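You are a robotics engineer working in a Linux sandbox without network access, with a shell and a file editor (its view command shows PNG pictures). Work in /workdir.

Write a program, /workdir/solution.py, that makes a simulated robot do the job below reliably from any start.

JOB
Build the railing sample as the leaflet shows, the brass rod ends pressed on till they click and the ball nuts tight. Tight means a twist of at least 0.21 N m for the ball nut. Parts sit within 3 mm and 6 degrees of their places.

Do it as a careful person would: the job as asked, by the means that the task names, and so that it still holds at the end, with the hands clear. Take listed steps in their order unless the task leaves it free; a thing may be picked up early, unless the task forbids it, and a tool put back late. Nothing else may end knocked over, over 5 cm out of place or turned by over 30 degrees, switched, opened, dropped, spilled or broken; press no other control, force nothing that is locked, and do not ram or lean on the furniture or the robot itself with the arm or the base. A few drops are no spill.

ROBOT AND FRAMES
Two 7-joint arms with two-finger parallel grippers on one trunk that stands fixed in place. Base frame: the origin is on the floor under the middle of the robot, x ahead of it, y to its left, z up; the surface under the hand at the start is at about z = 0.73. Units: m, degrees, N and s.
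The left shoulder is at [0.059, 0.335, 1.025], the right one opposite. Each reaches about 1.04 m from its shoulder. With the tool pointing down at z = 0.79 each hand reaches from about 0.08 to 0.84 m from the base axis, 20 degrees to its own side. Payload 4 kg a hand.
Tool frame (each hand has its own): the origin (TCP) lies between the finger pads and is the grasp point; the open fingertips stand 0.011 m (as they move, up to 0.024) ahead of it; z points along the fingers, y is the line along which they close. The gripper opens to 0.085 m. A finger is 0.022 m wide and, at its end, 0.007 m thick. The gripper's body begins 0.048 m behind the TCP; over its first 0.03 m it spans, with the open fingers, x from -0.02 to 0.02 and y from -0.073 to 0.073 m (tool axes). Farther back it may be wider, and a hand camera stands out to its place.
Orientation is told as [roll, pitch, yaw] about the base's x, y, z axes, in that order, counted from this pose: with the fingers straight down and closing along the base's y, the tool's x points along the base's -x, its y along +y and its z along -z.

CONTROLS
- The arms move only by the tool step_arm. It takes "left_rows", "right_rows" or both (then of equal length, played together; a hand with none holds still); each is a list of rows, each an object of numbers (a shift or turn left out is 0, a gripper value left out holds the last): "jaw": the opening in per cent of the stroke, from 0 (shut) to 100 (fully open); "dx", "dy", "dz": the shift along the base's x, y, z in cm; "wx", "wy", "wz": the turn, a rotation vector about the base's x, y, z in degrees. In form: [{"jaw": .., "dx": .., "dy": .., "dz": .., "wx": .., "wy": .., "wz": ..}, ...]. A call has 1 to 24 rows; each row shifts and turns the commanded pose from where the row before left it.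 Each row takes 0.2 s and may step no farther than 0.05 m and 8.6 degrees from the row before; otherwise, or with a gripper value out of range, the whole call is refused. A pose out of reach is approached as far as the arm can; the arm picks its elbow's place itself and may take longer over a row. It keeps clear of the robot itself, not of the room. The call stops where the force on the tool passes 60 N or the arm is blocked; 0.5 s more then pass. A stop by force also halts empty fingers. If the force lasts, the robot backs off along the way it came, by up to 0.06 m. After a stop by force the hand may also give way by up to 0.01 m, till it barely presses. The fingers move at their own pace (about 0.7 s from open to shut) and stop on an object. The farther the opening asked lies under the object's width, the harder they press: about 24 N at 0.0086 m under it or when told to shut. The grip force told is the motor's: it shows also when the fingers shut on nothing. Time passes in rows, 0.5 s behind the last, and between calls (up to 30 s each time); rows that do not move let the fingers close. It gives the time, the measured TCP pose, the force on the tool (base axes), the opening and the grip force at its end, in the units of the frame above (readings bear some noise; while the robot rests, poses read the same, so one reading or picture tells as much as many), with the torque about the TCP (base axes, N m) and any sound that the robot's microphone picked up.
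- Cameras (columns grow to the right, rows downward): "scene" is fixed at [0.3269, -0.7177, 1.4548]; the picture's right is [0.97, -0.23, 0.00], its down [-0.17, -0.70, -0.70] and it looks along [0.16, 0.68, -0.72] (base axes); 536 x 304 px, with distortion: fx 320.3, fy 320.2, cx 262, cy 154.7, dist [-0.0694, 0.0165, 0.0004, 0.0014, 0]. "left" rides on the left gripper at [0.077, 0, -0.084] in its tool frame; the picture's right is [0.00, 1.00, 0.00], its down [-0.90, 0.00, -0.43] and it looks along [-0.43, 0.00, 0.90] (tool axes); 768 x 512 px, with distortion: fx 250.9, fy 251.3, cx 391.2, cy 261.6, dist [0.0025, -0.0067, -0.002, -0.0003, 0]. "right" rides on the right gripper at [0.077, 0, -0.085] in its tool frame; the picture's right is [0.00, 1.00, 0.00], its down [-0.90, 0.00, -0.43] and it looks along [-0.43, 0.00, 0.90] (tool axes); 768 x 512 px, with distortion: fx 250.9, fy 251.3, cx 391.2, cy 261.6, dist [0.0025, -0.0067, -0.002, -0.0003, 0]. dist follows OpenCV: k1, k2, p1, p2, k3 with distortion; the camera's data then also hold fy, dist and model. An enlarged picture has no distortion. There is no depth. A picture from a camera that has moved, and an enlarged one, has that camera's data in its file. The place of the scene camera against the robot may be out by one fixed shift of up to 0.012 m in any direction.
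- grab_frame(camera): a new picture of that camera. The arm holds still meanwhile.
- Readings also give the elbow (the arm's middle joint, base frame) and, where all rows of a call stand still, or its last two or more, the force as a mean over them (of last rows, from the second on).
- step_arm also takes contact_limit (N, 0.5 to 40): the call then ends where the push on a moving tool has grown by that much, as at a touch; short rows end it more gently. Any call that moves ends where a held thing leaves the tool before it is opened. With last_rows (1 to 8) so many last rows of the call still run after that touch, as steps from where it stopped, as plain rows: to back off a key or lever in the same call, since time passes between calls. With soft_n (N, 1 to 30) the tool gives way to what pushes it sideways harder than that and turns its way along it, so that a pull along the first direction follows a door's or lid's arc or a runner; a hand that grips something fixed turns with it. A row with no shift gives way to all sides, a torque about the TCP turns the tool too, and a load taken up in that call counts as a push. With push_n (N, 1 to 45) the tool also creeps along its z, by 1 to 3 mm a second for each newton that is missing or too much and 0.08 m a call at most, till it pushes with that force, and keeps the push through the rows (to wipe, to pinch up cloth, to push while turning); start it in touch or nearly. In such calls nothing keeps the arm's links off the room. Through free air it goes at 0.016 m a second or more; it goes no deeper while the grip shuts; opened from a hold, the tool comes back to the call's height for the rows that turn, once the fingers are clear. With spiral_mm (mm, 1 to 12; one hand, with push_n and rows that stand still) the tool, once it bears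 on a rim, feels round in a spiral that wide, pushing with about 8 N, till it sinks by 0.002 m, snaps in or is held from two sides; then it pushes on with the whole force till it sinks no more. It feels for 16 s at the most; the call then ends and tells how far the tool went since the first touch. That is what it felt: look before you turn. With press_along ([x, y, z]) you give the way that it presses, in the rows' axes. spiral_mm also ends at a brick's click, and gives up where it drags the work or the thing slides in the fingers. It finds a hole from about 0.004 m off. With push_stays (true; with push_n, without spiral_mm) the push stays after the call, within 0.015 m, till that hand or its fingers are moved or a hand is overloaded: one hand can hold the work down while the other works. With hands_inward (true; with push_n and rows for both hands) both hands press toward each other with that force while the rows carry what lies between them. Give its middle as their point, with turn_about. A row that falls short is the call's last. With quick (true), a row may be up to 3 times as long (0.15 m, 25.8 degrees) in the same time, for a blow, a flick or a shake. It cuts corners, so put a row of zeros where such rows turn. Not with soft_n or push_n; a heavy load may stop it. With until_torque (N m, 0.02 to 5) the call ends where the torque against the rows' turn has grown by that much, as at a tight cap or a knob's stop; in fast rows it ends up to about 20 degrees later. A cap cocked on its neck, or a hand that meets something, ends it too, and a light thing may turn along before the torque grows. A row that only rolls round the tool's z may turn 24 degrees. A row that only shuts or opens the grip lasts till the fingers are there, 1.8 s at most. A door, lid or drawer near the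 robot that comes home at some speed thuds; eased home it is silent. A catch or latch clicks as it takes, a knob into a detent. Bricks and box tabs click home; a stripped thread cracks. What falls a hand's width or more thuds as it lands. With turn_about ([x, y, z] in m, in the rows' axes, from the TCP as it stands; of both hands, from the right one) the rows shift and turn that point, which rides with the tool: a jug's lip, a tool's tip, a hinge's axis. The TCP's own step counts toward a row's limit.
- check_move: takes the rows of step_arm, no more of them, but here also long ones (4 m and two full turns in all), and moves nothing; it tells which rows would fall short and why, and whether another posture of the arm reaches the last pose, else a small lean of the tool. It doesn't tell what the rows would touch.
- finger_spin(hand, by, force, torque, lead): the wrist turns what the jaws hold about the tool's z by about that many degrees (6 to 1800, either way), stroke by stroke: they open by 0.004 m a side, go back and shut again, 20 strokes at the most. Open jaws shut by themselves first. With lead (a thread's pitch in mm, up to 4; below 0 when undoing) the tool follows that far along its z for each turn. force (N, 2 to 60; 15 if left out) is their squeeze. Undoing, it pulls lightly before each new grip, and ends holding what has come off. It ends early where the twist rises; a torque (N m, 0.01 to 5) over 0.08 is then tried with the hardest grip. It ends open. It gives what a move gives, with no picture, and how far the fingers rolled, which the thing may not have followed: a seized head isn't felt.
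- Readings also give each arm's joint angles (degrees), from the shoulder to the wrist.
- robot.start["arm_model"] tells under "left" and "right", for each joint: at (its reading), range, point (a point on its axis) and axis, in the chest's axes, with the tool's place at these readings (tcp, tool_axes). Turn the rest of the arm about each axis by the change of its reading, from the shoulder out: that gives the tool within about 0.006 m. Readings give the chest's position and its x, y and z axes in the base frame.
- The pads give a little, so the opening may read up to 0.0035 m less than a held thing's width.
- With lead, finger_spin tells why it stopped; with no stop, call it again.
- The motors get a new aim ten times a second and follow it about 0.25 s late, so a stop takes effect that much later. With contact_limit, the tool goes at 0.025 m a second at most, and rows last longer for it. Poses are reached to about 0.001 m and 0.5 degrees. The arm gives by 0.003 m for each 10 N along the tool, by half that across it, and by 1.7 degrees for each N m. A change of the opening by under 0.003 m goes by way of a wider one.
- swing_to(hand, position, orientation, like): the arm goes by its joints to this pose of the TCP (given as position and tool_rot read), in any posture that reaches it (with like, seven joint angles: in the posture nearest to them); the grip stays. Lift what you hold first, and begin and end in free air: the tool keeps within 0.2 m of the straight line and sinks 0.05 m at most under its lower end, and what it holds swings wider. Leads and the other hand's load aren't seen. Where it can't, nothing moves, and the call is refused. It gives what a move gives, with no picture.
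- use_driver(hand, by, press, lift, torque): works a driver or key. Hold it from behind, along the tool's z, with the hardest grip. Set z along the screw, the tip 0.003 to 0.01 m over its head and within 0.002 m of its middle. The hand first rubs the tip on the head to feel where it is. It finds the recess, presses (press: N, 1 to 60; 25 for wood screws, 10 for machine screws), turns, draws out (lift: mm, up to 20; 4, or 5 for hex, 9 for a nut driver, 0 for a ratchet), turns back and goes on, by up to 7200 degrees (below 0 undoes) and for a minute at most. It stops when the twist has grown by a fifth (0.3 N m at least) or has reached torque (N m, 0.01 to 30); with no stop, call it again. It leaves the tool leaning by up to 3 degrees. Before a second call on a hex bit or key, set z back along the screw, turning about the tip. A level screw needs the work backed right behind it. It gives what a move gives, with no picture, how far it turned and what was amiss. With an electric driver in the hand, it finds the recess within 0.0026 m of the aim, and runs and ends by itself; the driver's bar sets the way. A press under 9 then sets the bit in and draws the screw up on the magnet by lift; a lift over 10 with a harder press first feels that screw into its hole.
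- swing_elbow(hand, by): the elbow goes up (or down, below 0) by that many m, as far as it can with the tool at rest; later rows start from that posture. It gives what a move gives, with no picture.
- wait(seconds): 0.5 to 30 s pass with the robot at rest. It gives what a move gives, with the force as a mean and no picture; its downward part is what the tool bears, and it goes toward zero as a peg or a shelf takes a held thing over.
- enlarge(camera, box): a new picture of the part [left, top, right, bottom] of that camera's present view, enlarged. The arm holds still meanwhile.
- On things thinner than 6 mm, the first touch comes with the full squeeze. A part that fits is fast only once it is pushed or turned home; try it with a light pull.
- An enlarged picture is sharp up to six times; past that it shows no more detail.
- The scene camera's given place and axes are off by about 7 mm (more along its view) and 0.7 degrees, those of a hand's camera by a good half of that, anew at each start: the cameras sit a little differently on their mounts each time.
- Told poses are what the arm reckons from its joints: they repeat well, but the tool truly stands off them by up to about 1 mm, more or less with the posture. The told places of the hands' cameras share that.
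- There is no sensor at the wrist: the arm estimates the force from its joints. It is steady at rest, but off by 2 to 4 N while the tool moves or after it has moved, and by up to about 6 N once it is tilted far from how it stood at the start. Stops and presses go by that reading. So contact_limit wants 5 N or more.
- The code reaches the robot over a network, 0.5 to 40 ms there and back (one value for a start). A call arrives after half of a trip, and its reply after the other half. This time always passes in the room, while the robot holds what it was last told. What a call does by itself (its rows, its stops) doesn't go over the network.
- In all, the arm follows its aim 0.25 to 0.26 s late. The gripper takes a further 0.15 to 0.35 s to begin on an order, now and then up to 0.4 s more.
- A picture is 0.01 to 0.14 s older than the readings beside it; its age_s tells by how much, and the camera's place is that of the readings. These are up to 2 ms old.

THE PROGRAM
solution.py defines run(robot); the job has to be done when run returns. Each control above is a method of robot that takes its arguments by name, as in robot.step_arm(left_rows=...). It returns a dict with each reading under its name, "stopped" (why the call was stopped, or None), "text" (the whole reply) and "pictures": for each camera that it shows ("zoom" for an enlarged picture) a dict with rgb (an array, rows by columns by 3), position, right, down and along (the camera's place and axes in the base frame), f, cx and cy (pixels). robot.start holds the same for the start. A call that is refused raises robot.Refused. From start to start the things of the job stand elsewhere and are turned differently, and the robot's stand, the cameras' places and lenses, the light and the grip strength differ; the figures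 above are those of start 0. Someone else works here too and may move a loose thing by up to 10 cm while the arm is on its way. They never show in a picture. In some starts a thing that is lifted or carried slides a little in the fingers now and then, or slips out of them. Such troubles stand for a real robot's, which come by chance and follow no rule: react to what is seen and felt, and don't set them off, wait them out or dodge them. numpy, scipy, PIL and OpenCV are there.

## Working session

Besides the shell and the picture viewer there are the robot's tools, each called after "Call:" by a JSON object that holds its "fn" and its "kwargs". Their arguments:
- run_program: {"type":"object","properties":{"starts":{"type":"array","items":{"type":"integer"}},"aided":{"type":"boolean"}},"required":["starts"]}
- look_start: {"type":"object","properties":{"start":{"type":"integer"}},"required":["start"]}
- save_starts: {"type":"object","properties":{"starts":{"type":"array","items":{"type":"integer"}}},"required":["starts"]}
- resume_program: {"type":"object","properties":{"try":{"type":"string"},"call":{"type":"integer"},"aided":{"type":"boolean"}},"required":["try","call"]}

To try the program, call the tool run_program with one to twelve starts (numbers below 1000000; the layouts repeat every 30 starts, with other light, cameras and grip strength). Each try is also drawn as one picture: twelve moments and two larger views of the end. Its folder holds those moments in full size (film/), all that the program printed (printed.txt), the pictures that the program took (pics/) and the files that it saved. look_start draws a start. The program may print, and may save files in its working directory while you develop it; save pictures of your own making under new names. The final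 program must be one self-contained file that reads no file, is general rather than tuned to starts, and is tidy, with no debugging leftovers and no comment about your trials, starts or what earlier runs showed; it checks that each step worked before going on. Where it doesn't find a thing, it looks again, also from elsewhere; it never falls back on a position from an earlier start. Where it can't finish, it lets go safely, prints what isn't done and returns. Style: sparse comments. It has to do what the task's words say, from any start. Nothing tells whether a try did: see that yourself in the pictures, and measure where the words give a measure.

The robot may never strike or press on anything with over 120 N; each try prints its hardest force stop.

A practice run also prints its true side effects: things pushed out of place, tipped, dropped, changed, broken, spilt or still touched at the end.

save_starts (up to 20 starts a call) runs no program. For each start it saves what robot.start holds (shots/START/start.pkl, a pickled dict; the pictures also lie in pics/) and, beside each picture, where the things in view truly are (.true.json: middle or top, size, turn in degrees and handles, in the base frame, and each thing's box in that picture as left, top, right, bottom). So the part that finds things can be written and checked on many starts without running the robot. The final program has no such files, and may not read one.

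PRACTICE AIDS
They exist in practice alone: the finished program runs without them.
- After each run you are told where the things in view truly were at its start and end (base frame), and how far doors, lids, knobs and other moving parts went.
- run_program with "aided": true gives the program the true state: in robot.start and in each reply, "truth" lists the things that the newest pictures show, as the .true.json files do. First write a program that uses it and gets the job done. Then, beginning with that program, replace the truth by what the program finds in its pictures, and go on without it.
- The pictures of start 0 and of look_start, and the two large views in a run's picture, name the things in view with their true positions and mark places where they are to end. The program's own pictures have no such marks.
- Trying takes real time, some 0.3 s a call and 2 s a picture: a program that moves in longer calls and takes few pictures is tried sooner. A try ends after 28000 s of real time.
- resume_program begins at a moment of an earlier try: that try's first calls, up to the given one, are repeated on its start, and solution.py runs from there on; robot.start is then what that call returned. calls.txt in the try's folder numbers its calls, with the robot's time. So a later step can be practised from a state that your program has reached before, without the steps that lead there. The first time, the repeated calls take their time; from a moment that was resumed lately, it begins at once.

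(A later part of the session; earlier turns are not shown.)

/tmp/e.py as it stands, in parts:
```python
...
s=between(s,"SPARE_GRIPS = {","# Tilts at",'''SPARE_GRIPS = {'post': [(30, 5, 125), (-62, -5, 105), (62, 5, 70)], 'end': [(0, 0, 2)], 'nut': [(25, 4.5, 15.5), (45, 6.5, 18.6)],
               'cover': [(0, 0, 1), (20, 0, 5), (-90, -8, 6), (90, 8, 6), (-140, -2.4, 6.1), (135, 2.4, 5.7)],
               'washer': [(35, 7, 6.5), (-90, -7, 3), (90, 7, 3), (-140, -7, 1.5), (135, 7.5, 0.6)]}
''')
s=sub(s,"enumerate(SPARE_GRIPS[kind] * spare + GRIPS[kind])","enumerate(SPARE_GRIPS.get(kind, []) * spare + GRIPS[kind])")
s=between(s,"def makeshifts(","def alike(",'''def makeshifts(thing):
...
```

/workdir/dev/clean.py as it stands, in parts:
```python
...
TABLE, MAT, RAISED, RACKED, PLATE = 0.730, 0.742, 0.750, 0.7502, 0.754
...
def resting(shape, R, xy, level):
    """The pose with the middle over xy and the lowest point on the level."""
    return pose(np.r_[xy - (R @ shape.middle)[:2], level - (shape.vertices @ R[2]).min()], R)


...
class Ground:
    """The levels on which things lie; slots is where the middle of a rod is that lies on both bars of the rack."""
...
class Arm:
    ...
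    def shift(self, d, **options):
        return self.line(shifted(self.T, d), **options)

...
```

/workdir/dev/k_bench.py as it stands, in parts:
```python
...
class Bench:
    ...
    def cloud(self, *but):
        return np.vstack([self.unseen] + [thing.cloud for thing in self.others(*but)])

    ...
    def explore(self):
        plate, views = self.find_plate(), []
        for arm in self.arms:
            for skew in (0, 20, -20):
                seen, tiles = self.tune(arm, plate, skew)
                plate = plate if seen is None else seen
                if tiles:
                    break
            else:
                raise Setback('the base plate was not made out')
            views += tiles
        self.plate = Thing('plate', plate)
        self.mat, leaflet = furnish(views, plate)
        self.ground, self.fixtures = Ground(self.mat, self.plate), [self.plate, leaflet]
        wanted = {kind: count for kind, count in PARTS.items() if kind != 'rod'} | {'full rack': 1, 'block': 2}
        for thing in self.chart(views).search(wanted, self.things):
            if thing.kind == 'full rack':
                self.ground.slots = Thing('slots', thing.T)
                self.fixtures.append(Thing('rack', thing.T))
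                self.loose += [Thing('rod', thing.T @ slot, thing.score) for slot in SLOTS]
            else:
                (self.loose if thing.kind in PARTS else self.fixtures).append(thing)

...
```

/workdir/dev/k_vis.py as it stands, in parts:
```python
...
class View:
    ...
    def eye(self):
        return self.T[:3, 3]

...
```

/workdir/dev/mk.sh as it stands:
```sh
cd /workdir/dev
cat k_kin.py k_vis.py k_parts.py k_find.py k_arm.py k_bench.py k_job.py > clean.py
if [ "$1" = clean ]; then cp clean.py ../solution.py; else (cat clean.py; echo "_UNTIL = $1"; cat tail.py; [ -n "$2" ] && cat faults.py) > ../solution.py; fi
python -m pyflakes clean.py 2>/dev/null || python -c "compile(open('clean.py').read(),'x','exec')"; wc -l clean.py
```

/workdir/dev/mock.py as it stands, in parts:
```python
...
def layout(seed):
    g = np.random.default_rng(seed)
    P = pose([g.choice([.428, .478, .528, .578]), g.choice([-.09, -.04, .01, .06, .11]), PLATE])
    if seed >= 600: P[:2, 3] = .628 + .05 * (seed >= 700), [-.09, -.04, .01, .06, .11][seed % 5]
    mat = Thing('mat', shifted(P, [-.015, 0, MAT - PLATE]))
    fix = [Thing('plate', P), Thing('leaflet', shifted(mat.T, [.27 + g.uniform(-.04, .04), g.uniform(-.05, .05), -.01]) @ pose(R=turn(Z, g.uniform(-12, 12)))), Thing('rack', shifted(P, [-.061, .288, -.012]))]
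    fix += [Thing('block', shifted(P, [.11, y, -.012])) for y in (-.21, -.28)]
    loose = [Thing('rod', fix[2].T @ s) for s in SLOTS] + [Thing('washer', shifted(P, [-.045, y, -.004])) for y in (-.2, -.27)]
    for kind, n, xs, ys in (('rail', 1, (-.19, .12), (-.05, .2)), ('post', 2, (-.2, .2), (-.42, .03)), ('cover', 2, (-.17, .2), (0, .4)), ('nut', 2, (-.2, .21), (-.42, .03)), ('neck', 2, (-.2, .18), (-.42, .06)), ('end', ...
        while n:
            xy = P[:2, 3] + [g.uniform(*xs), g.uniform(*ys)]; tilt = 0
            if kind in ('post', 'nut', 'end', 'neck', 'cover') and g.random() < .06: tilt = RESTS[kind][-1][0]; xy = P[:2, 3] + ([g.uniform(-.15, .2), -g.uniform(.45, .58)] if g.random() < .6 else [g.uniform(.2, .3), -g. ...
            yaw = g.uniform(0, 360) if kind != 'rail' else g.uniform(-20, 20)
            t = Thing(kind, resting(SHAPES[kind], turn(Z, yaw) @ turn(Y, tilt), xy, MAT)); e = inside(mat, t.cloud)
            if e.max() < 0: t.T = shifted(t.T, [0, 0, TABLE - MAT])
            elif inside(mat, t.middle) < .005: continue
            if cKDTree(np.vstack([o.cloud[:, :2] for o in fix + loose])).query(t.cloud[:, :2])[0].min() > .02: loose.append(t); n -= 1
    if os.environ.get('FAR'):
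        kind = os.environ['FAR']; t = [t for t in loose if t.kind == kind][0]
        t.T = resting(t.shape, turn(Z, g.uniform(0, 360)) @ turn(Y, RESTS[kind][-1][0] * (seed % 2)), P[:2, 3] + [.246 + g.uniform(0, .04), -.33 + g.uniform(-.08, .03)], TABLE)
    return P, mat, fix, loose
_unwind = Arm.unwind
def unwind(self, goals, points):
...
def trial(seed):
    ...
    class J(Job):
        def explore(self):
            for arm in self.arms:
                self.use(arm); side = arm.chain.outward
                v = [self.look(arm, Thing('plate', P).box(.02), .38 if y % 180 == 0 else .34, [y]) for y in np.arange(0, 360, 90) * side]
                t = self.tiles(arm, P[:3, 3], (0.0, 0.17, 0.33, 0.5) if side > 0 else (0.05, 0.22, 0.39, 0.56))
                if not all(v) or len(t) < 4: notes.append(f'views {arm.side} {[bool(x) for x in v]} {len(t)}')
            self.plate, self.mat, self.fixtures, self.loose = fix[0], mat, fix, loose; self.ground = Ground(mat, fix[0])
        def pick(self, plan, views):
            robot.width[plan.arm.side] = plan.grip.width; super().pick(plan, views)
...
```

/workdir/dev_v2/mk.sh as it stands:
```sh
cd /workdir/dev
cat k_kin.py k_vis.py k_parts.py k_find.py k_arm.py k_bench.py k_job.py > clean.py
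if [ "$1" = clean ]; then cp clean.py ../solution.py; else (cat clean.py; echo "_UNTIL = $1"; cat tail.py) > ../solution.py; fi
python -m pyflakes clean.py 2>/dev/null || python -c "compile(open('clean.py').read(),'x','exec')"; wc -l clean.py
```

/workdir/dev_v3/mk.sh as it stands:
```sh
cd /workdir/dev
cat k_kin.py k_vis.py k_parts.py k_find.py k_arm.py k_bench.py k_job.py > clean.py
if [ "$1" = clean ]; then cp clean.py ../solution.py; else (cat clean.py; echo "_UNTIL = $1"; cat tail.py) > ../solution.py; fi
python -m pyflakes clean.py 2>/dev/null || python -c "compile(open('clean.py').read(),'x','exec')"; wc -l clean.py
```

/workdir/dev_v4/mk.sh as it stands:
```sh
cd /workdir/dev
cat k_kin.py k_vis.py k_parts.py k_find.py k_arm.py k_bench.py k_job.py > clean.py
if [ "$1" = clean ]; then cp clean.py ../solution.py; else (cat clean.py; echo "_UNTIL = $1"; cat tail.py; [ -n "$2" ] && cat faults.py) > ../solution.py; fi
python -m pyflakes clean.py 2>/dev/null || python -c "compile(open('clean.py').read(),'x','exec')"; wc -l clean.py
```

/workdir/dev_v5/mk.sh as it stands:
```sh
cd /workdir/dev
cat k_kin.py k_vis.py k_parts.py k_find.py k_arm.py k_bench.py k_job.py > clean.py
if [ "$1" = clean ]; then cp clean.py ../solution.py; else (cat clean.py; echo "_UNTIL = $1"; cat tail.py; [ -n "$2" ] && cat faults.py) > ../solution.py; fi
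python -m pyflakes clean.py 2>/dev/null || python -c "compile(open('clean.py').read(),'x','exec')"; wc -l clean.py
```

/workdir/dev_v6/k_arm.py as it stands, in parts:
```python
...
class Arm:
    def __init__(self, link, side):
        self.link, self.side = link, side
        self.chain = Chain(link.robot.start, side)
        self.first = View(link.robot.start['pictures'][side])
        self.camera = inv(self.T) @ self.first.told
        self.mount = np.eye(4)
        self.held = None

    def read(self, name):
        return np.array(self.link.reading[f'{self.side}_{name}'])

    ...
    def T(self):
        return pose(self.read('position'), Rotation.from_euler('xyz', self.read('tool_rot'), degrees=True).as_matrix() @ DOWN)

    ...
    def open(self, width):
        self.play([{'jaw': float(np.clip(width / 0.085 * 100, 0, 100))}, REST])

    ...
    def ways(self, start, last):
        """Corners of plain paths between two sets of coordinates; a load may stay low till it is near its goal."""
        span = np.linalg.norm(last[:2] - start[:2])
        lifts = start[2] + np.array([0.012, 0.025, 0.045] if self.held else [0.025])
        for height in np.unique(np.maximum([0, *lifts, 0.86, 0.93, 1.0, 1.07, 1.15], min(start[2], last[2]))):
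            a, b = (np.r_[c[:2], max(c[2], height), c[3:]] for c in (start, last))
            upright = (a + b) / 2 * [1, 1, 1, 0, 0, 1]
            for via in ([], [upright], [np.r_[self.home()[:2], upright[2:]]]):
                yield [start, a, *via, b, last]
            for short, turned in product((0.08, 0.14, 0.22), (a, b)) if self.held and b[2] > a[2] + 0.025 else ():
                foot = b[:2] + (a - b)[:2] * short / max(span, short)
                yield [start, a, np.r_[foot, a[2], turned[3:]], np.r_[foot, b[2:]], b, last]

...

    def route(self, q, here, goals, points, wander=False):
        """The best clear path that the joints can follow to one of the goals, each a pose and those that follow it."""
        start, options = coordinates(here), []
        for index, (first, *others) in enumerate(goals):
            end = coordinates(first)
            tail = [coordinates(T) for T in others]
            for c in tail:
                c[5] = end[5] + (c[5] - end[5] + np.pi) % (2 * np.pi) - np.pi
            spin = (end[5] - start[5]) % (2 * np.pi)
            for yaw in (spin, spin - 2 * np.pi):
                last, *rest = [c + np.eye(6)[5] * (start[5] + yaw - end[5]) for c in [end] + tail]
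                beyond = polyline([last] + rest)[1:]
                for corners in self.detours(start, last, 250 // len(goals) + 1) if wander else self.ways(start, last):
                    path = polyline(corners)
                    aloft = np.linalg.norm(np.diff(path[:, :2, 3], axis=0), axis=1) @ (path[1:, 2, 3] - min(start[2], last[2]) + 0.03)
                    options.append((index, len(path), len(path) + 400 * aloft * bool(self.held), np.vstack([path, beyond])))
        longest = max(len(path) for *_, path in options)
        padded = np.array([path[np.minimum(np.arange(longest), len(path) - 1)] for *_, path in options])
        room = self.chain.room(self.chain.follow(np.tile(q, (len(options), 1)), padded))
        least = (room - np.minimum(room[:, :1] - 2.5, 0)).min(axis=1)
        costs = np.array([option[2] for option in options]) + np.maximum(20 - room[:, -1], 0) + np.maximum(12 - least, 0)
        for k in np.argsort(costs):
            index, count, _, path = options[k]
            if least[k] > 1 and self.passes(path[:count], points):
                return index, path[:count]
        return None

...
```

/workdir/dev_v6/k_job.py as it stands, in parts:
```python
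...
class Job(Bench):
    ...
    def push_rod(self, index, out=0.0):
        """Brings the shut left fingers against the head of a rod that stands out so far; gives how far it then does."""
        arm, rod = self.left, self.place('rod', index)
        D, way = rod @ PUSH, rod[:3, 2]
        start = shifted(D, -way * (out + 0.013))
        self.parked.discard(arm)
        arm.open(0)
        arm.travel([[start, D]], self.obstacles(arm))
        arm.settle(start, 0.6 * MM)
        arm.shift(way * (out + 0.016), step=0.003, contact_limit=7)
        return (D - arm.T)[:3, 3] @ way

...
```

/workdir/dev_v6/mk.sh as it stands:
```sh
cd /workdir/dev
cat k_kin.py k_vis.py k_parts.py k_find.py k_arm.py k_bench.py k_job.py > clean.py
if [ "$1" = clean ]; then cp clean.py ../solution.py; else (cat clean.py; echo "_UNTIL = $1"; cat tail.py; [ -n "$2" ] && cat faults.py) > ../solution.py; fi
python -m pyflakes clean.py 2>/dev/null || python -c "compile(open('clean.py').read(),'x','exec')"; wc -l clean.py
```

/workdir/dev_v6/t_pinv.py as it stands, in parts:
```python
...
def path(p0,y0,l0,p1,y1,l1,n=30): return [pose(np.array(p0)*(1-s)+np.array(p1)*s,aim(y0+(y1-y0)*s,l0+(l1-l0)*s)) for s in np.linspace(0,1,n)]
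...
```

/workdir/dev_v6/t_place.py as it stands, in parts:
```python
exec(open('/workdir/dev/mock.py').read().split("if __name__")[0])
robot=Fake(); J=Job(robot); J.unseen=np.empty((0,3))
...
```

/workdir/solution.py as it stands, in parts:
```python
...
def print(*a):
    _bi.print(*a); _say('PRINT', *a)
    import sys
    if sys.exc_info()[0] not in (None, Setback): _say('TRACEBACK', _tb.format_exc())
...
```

```bash
cd /workdir; python - <<'E'
p='dev/k_arm.py'; s=open(p).read()
def sub(a,b):
    global s
    assert a in s, a; s=s.replace(a,b)
sub("        self.held = None\n\n    def read","        self.held, self.brink = None, 0.0\n\n    def read")
sub('''a load may stay low till it is near its goal."""
        span = np.linalg.norm(last[:2] - start[:2])
''','''a load may stay low till it is near its goal or well inland."""
        back = start[:2] - last[:2]
        feet = [last[:2] + back * short / max(np.linalg.norm(back), short) for short in (0.08, 0.14, 0.22)]
        feet += [[x, start[1] + y * np.sign(back[1])] for x in self.brink + np.array([0.1, 0.17]) for y in (0, 0.07) if x > start[0] + 0.03]
''')
sub("""            for short, turned in product((0.08, 0.14, 0.22), (a, b)) if self.held and b[2] > a[2] + 0.025 else ():
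                foot = b[:2] + (a - b)[:2] * short / max(span, short)
""","""            for foot, turned in product(feet, (a, b)) if self.held and b[2] > a[2] + 0.025 else ():
""")
sub("""                    aloft = np.linalg.norm(np.diff(path[:, :2, 3], axis=0), axis=1) @ (path[1:, 2, 3] - min(start[2], last[2]) + 0.03)
                    options.append((index, len(path), len(path) + 400 * aloft * bool(self.held), np.vstack([path, beyond])))
""","""                    options.append((index, len(path), len(path) + self.hazard(path), np.vstack([path, beyond])))
""")
sub("""    def route(self, q, here""","""    def hazard(self, path):
        \"\"\"What it would cost to lose the load on this path: more from high up, and most near the table's brink.\"\"\"
        if not self.held:
            return 0.0
        x, _, z = path[:, :3, 3].T
        aloft = np.linalg.norm(np.diff(path[:, :2, 3], axis=0), axis=1) @ (z[1:] - min(z[0], z[-1]) + 0.03)
        return 400 * aloft + 80 * (z - MAT) @ np.exp(np.minimum(self.brink - x, 0.05) / 0.08)

    def route(self, q, here""")
open(p,'w').write(s)
p='dev/k_bench.py'; s=open(p).read()
sub("""        self.ground, self.fixtures = Ground(self.mat, self.plate), [self.plate, leaflet]
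""","""        self.ground, self.fixtures = Ground(self.mat, self.plate), [self.plate, leaflet]
        self.left.brink = self.right.brink = self.mat.cloud[:, 0].min()
""")
open(p,'w').write(s)
p='dev/mock.py'; s=open(p).read()
sub("self.ground = Ground(mat, fix[0])\n","self.ground = Ground(mat, fix[0]); self.left.brink = self.right.brink = self.mat.cloud[:, 0].min()\n")
sub("    return P, mat, fix, loose\n","""    if seed == 541:
        P[:2, 3] = .578, .06; d = P[:3, 3] - fix[0].T[:3, 3]
    return P, mat, fix, loose
""") if 0 else None
sub("    if os.environ.get('FAR'):","""    if os.environ.get('NEAR'):
        for t, y in zip([t for t in loose if t.kind in ('nut', 'neck')], (-.204, -.35, -.13, -.28)): t.T = resting(t.shape, np.eye(3), P[:2, 3] + [-.2, y], MAT)
    if os.environ.get('FAR'):""")
open(p,'w').write(s)
E
sh dev/mk.sh None; RISK=1 sh dev/pm.sh 3 4; NEAR=1 RISK=1 sh dev/pm.sh 2 5
```

```text
1984 clean.py
risk 1.6 140 end:0.13/25/0.26/0.19 washer:0.17/15/0.32/0.17 washer:0.17/13/0.21/0.18 nut:0.04/16/0.36/0.17
3 [ 0.578 -0.09 ] t 990 calls 485 pics 126 cpu 55 ['restage cover [ 0.16  0.04 -0.01] t1.0>1.0']
risk 1.81 119 end:0.04/16/0.27/1.0 end:0.08/15/0.22/0.17 neck:0.04/10/0.31/0.09 neck:0.14/10/0.24/0.14 washer:0.17/15/0.32/0.17 washer:0.17/13/0.21/0.18
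4 [0.528 0.11 ] t 1072 calls 502 pics 134 cpu 47 ['cover cost 12', 'restage cover [ 0.25 -0.41 -0.02] t-1.0>0.3', 'rod [-43, -37]']
risk 3.54 157 end:0.04/23/0.48/1.0 end:0.04/11/0.38/1.0 end:0.11/18/0.23/0.18 neck:0.01/15/0.43/0.16 neck:0.01/10/0.35/0.08 washer:0.17/15/0.32/0.17 washer:0.17/13/0.21/0.18 nut:0.01/19/0.46/0.17 nut:0.01/16/0.51/0.13
2 [ 0.578 -0.04 ] t 1003 calls 487 pics 126 cpu 53 ['rod [-43, -37]', 'rod [-43, -37]', 'rod [-43, -37]', 'end cost 43', 'restage end [-0.2  -0.35 -0.  ] t1.0>1.0']
risk 2.9 143 end:0.13/28/0.58/0.12 neck:0.02/11/0.39/0.08 neck:0.02/10/0.35/0.08 washer:0.17/15/0.32/0.17 washer:0.17/13/0.21/0.18 nut:0.02/19/0.46/0.17 nut:0.02/16/0.51/0.13
5 [0.528 0.11 ] t 985 calls 478 pics 126 cpu 39 ['cover cost 13', 'rod [-43, -37]', 'end [-43, -37]', 'end [-43, -37]']
```

```bash
cd /workdir; grep -h -B7 'did not reach' runs/034_start44/log.txt | grep -v '  plan' | cut -c1-170; echo; grep -h -B5 'missed the end' runs/034_start40/log.txt | grep -v '  plan'| cut -c1-170; echo; grep -h 'INSTALL rod\|push_rod\|threaded\|gauge left' runs/034_start79/log.txt | sed -n '3,22p' | cut -c1-130; for s in 40 43 44 45 79 99; do grep -h twist runs/034_start$s/log.txt | awk '{printf "%s ", $5}'; echo; done;  grep -h -B8 -A3 'washer is not' runs/034_start44/log.txt | grep -v '  plan'| cut -c1-150
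```

```text
    80 c44 p19   gauge right 18 moved [-0.   0.2] yaw -0.05 sup 0.72
    84 c46 p20   weigh post [19] 0.57 moved [ 0.3  0.7 -0. ] err [ 0.7  0.  -0. ] tilt 0/0
    96 c50 p21   weigh post [19, 20] 0.59 moved [-0.1  0.1  0. ] err [0.6 0.1 0. ] tilt 0/0
   102 c52 p21   advance True gap -0.1 off [ 0.1 -0.8 -0.1] F [-0.8  0.2 -0.1] 
   104 c53 p21   shut right 30.1 43.8
   129 c59 p22   regrip post 21 shift [6.6 0.2 4.9] turn [ 0.  -0.9 -0. ] sup 0.26>0.41 err [ 1.9 -0.6 18.1] tilt 1/12
   134 c63 p22 PRINT post 1: the hand did not reach its place

   562 c240 p53   weigh end [52] 1.10 moved [ 0.7 -1.1 -0. ] err [ 0.2 -1.4  0.5] tilt 0/0
   570 c243 p54   weigh end [52, 53] 1.01 moved [-0.7  0.8  0. ] err [-0.5 -0.6  0.6] tilt 0/0
   575 c246 p54   advance True gap 0.1 off [-0.2 -0.3  0.1] F [-0.9 -1.1  2.7] 
   577 c247 p54   shut right 0.0 31.1
   577 c247 p54 PRINT end 1: the fingers missed the end

   347 c142 p37   gauge left 36 moved [-0.2  0. ] yaw -0.07 sup 0.79 top [ 0.4 -0.7] top [0.1 0.1]
   347 c142 p37 INSTALL rod 0 cpu 164
   406 c174 p41   push_rod from 24 to -3.3
   411 c177 p42   gauge left 41 moved [-0.1 -4.6] yaw -0.09 sup 0.80 top [-0.2 -0.6] top [ 0.3 -0.1]
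   422 c180 p43 INSTALL rod 1 cpu 166
   470 c202 p46   push_rod from 26 to -0.8
   475 c205 p47   gauge left 46 moved [ 0.1 -0. ] yaw -0.09 sup 0.80 top [-0.2 -0.4] top [ 0.2 -0.1]
   486 c208 p48 INSTALL rod 2 cpu 169
   536 c232 p51   push_rod from 28 to -1.0
   541 c235 p52   gauge left 51 moved [-0.  -0.2] yaw -0.08 sup 0.79 top [-0.2 -0.3] top [ 0.3 -0.2]
   629 c265 p58   push_rod from 10 to -0.3
   766 c325 p73   push_rod from 10 to -0.2
   884 c375 p83   push_rod from 10 to -0.2
  1182 c530 p115   gauge left 114 moved [0.4 0.8] yaw -0.06 sup 0.79 top [ 0.4 -0.2] top [0.1 0.2]
  1289 c577 p126   gauge left 125 moved [-0.  -0.1] yaw -0.05 sup 0.81 top [-0.1 -0. ] top [0.1 0.2]
  1487 c666 p132   gauge left 131 moved [-0.3  0.2] yaw -0.06 sup 0.79 top [-0.1 -0.4] top [-0.3  0.4]
0.55 -0.10 0.47 -0.17 
0.53 0.15 0.40 -0.04 
1.03 0.17 0.92 0.12 
0.67 0.17 0.52 -0.05 
0.38 0.15 0.25 -0.03 
0.48 0.04 0.55 0.06 
  1345 c581 p130   shown washer 129 0.54 #0 at -23 err [ 0.5 -1.1  1. ] tilt 0/0
  1345 c581 p130 INSTALL washer 1 cpu 296
  1349 c583 p131   weigh washer [130] 0.16 moved [-3.7 -5.5 -0. ] err [-66.6  -5.1   8.4] tilt 0/0
  1356 c586 p132   weigh washer [130, 131] 0.13 moved [-1.7  1.  -0. ] err [-64.5   1.4   8.4] tilt 0/0
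  1360 c588 p133   weigh washer [130, 131, 132] 0.13 moved [-1.3  0.4  0. ] err [-64.1   0.8   8.4] tilt 0/0
  1360 c588 p133   study washer [130, 131, 132] 0.17 True err [-67.   -6.6  14. ] tilt 90/0
  1360 c588 p133 PRINT washer 2: the washer is not where it seemed to be
  1368 c590 p133   traced False True
  1383 c597 p136   hunt washer [('washer', np.float64(0.61), 'err [ 0.3 -0.8  1. ] tilt 7/0')]
  1396 c603 p139   study washer [136, 137, 138] 0.74 True err [ 1.  -1.2  0.4] tilt 0/0
```

```bash
cd /workdir; for d in runs/02[679]_start* runs/034_start*; do [ -f $d/log.txt ] && grep -q twist $d/log.txt && echo $(basename $d) $(grep -A60 'INSTALL nut' $d/log.txt | awk '/shut/{s=$5" "$7} /twist/{n++; if(n%2) a=$5; else printf "%s: %.2f (%s) | ", s, a-$5, a}'); done; python - <<'E'
p='/workdir/dev/k_job.py'; s=open(p).read()
a="arm.shift(way * (out + 0.016), step=0.003, contact_limit=7)"; assert a in s
open(p,'w').write(s.replace(a,"arm.shift(way * (out + 0.015), step=0.003, contact_limit=7)"))
E
grep -h push_rod runs/029_start*/log.txt runs/034_start*/log.txt | awk '{print $6, $8}' | sort -k2 -n | awk '{printf "%s>%s ", $1,$2}' | cut -c1-1200
```

```text
026_start32 : 0.00 ([0.34,) | : 0.00 ([0.14,) |
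026_start33 : 0.00 ([-0.03,) | : 0.00 ([0.18,) | : 0.00 (('nut',) |
027_start62 left 44.7: 0.72 (0.79) | right 44.7: 0.52 (0.55) |
027_start63 right 28.5: 0.35 (0.34) | right 28.4: 0.37 (0.35) |
027_start66 left 22.7: 0.19 (0.25) | left 22.9: 0.18 (0.21) | left 22.7: 0.15 (0.21) | left 22.8: 0.18 (0.26) | right 22.8: 0.32 (0.35) |
027_start69 right 36.0: 0.52 (0.59) | right 36.8: 0.42 (0.53) |
029_start10 right 29.7: 0.50 (0.57) | left 29.3: 0.45 (0.59) |
029_start11 left 22.9: 0.39 (0.48) | left 22.9: 0.34 (0.42) |
029_start12 right 22.6: 0.37 (0.29) | right 22.9: 0.36 (0.30) |
029_start13 left 20.6: 0.32 (0.43) |
029_start14 left 25.3: 0.38 (0.46) | right 24.9: 0.26 (0.34) |
029_start15 right 36.6: 0.72 (0.81) | right 36.8: 0.65 (0.75) |
029_start16 right 36.7: 0.65 (0.73) | right 36.5: 0.64 (0.71) |
029_start17 right 31.7: 0.42 (0.40) | right 32.1: 0.47 (0.44) |
029_start18 right 28.6: 0.45 (0.49) | right 28.8: 0.39 (0.46) |
034_start40 right 36.8: 0.65 (0.55) | right 38.0: 0.64 (0.47) |
034_start41 left 29.8: 0.44 (0.39) |
034_start43 left 21.7: 0.38 (0.53) | right 21.8: 0.44 (0.40) |
034_start44 left 44.3: 0.86 (1.03) | right 44.1: 0.80 (0.92) |
034_start45 left 38.0: 0.50 (0.67) | right 37.5: 0.57 (0.52) |
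034_start79
034_start99 right 31.5: 0.44 (0.48) | right 31.9: 0.49 (0.55) |
26>-3.7 0>-3.4 24>-3.3 25>-2.0 10>-1.8 10>-1.8 10>-1.7 10>-1.7 10>-1.7 10>-1.7 10>-1.6 10>-1.6 28>-1.6 10>-1.5 26>-1.5 10>-1.4 27>-1.4 28>-1.4 0>-1.3 28>-1.2 10>-1.1 10>-1.1 26>-1.1 27>-1.1 10>-1.0 26>-1.0 26>-1.0 27>-1.0 28>-1.0 28>-1.0 28>-1.0 29>-1.0 29>-1.0 10>-0.9 27>-0.9 28>-0.9 10>-0.8 10>-0.8 10>-0.8 26>-0.8 26>-0.8 27>-0.8 27>-0.8 28>-0.8 28>-0.8 10>-0.7 10>-0.7 27>-0.7 28>-0.7 10>-0.6 10>-0.6 27>-0.6 28>-0.6 28>-0.6 10>-0.5 28>-0.5 28>-0.5 27>-0.4 27>-0.4 28>-0.4 28>-0.4 28>-0.4 10>-0.3 28>-0.3 10>-0.2 10>-0.2 10>-0.2 10>-0.2 27>-0.2 27>-0.2 28>-0.2 28>-0.2 10>-0.1 10>-0.1 28>-0.1 10>-0.0 10>-0.0 10>0.0 28>-0.0 28>0.0 29>0.0 10>0.1 10>0.1 28>0.1 28>0.1 28>0.1 10>0.2 180>0.2 10>0.3 28>0.3 10>0.4 10>0.5 29>0.5 10>0.6 10>0.6 10>0.6 28>0.6 10>0.7 28>0.7 10>0.8 10>1.1 10>1.1 10>1.1 10>1.3 10>1.3 10>1.5 10>2.0 
```

```bash
cd /workdir; sh dev/mk.sh clean; rm -rf dev_v7; cp -r dev dev_v7; cp solution.py dev_v7/solution_clean.py; sed -n '/^def calibrate/,/^class Chart/p;/    def tune/,/    def chart/p' solution.py; grep -n '#' solution.py; awk 'length>150' solution.py | wc -l; python -c "
import runpy; runpy.run_path('solution.py'); print('ok')"
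```

```text
1984 clean.py
def calibrate(views, fingers, tool, plate):
    """A camera's error of mounting, the plate's pose and how well they fit, from pictures of the plate and of the open fingers."""
    shape, shifts = SHAPES['plate'], grid((24, 1.5), (24, 1.5), None) * MM
    turned = [plate @ pose(R=turn(Z, yaw)) for yaw in range(-9, 10, 3)]
    seen = np.array([seek([view], shape, turned, shifts, MM) for view in views])
    # The plate seems to lie off its place by an offset that turns with the camera.
    offsets = np.vstack([np.c_[np.eye(2), -view.told[:2, :2]] for view in views])
    start = least_squares(lambda x: np.r_[offsets @ x - (seen - plate)[:, :2, 3].ravel() / MM, 0.1 * x[2:]], np.zeros(4), loss='soft_l1').x * MM
    plate = pose(plate[:3, 3] + np.r_[start[:2], 0], turn(Z, np.degrees(np.median(np.arctan2(seen[:, 1, 0], seen[:, 0, 0])))))
    sigma = np.r_[4 * MM, 4 * MM, 7 * MM, [0.007] * 3, 5 * MM, 5 * MM, 0.5 * MM, 1e-3, 1e-3, 0.03]
    mount, far = nudge(np.r_[0.6 * start[2:], 0, 1.1 * start[[3, 2]] * [-1, 1], 0]), [(view, shape) for view in views]
    for sights, reaches in ((far, (8, 6, 5, 4, 3, 2, 1.5)), (far + [(fingers, OPEN_PADS)], (2.5, 2, 1.5, 1, 0.8))):
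        for view, _ in sights:
            view.T = view.told @ mount

        def model(x):
            return [view.T @ inv(view.T @ nudge(x)) @ (tool if view is fingers else plate @ nudge(x[6:])) for view, _ in sights]

        x = adjust(sights, model, sigma, np.multiply(reaches, MM))
        mount, plate = mount @ nudge(x), plate @ nudge(x[6:])
    for view in views:
        view.T = view.told @ mount
    return mount, plate, np.percentile([support([view], shape, plate) for view in views], 20)


class Chart:
    def tune(self, arm, plate, skew):
        """Calibrates the arm's camera on the plate; gives the plate's pose and pictures of the bench."""
        self.use(arm)
        arm.open(0.085)
        side, corners = arm.chain.outward, Thing('plate', plate).box(0.02)
        yaws = np.arange(0, 360, 90) * side
        views = [self.look(arm, corners, 0.38 if yaw % 180 == 0 else 0.34, [yaw + skew]) for yaw in yaws]
        fingers, tool = arm.photo(apply(arm.T, rect(0.02, 0.075, 0.0))), arm.T
        fingers.blockers = []
        tiles = self.tiles(arm, plate[:3, 3], (0.0, 0.17, 0.33, 0.5) if side > 0 else (0.05, 0.22, 0.39, 0.56))
        views = [view for view in views if view]
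        arm.mount, plate, quality = calibrate(views + tiles[:2], fingers, tool, plate)
        for view in views + tiles:
            view.T = view.told @ arm.mount
        return (plate, tiles) if quality > 0.4 else (spot_plate(views + tiles), None)

    def explore(self):
        plate, views = self.find_plate(), []
        for arm in self.arms:
            for skew in (0, 20, -20):
                seen, tiles = self.tune(arm, plate, skew)
                plate = plate if seen is None else seen
                if tiles:
                    break
            else:
                raise Setback('the base plate was not made out')
            views += tiles
        self.plate = Thing('plate', plate)
        self.mat, leaflet = furnish(views, plate)
        self.ground, self.fixtures = Ground(self.mat, self.plate), [self.plate, leaflet]
        self.left.brink = self.right.brink = self.mat.cloud[:, 0].min()
        wanted = {kind: count for kind, count in PARTS.items() if kind != 'rod'} | {'full rack': 1, 'block': 2}
        for thing in self.chart(views).search(wanted, self.things):
            if thing.kind == 'full rack':
                self.ground.slots = Thing('slots', thing.T)
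                self.fixtures.append(Thing('rack', thing.T))
                self.loose += [Thing('rod', thing.T @ slot, thing.score) for slot in SLOTS]
            else:
                (self.loose if thing.kind in PARTS else self.fixtures).append(thing)

    def chart(self, views, centre=None, half=0.16):
481:# Ways to rest on a level, the usual one first: a tilt about y, and the turn after which it looks the same from above.
631:    # A tipped pose that all but matches a square one only takes up the camera's errors.
672:    # The plate seems to lie off its place by an offset that turns with the camera.
834:# A picture or a layout on which the sums break down counts as a setback too.
1370:# Grips in the part's frame: the tool's lean, and where the fingertips lie (mm). The spare ones only serve to set a part down anew.
1377:# Tilts at which a part may be set down, the best first; a flat one falls on its foot from a slant.
1384:# How far short of its place a part that is let go on its way may come to rest.
1553:            # Fingers that have caught a rod's head move on to its shaft.
1
ok
```

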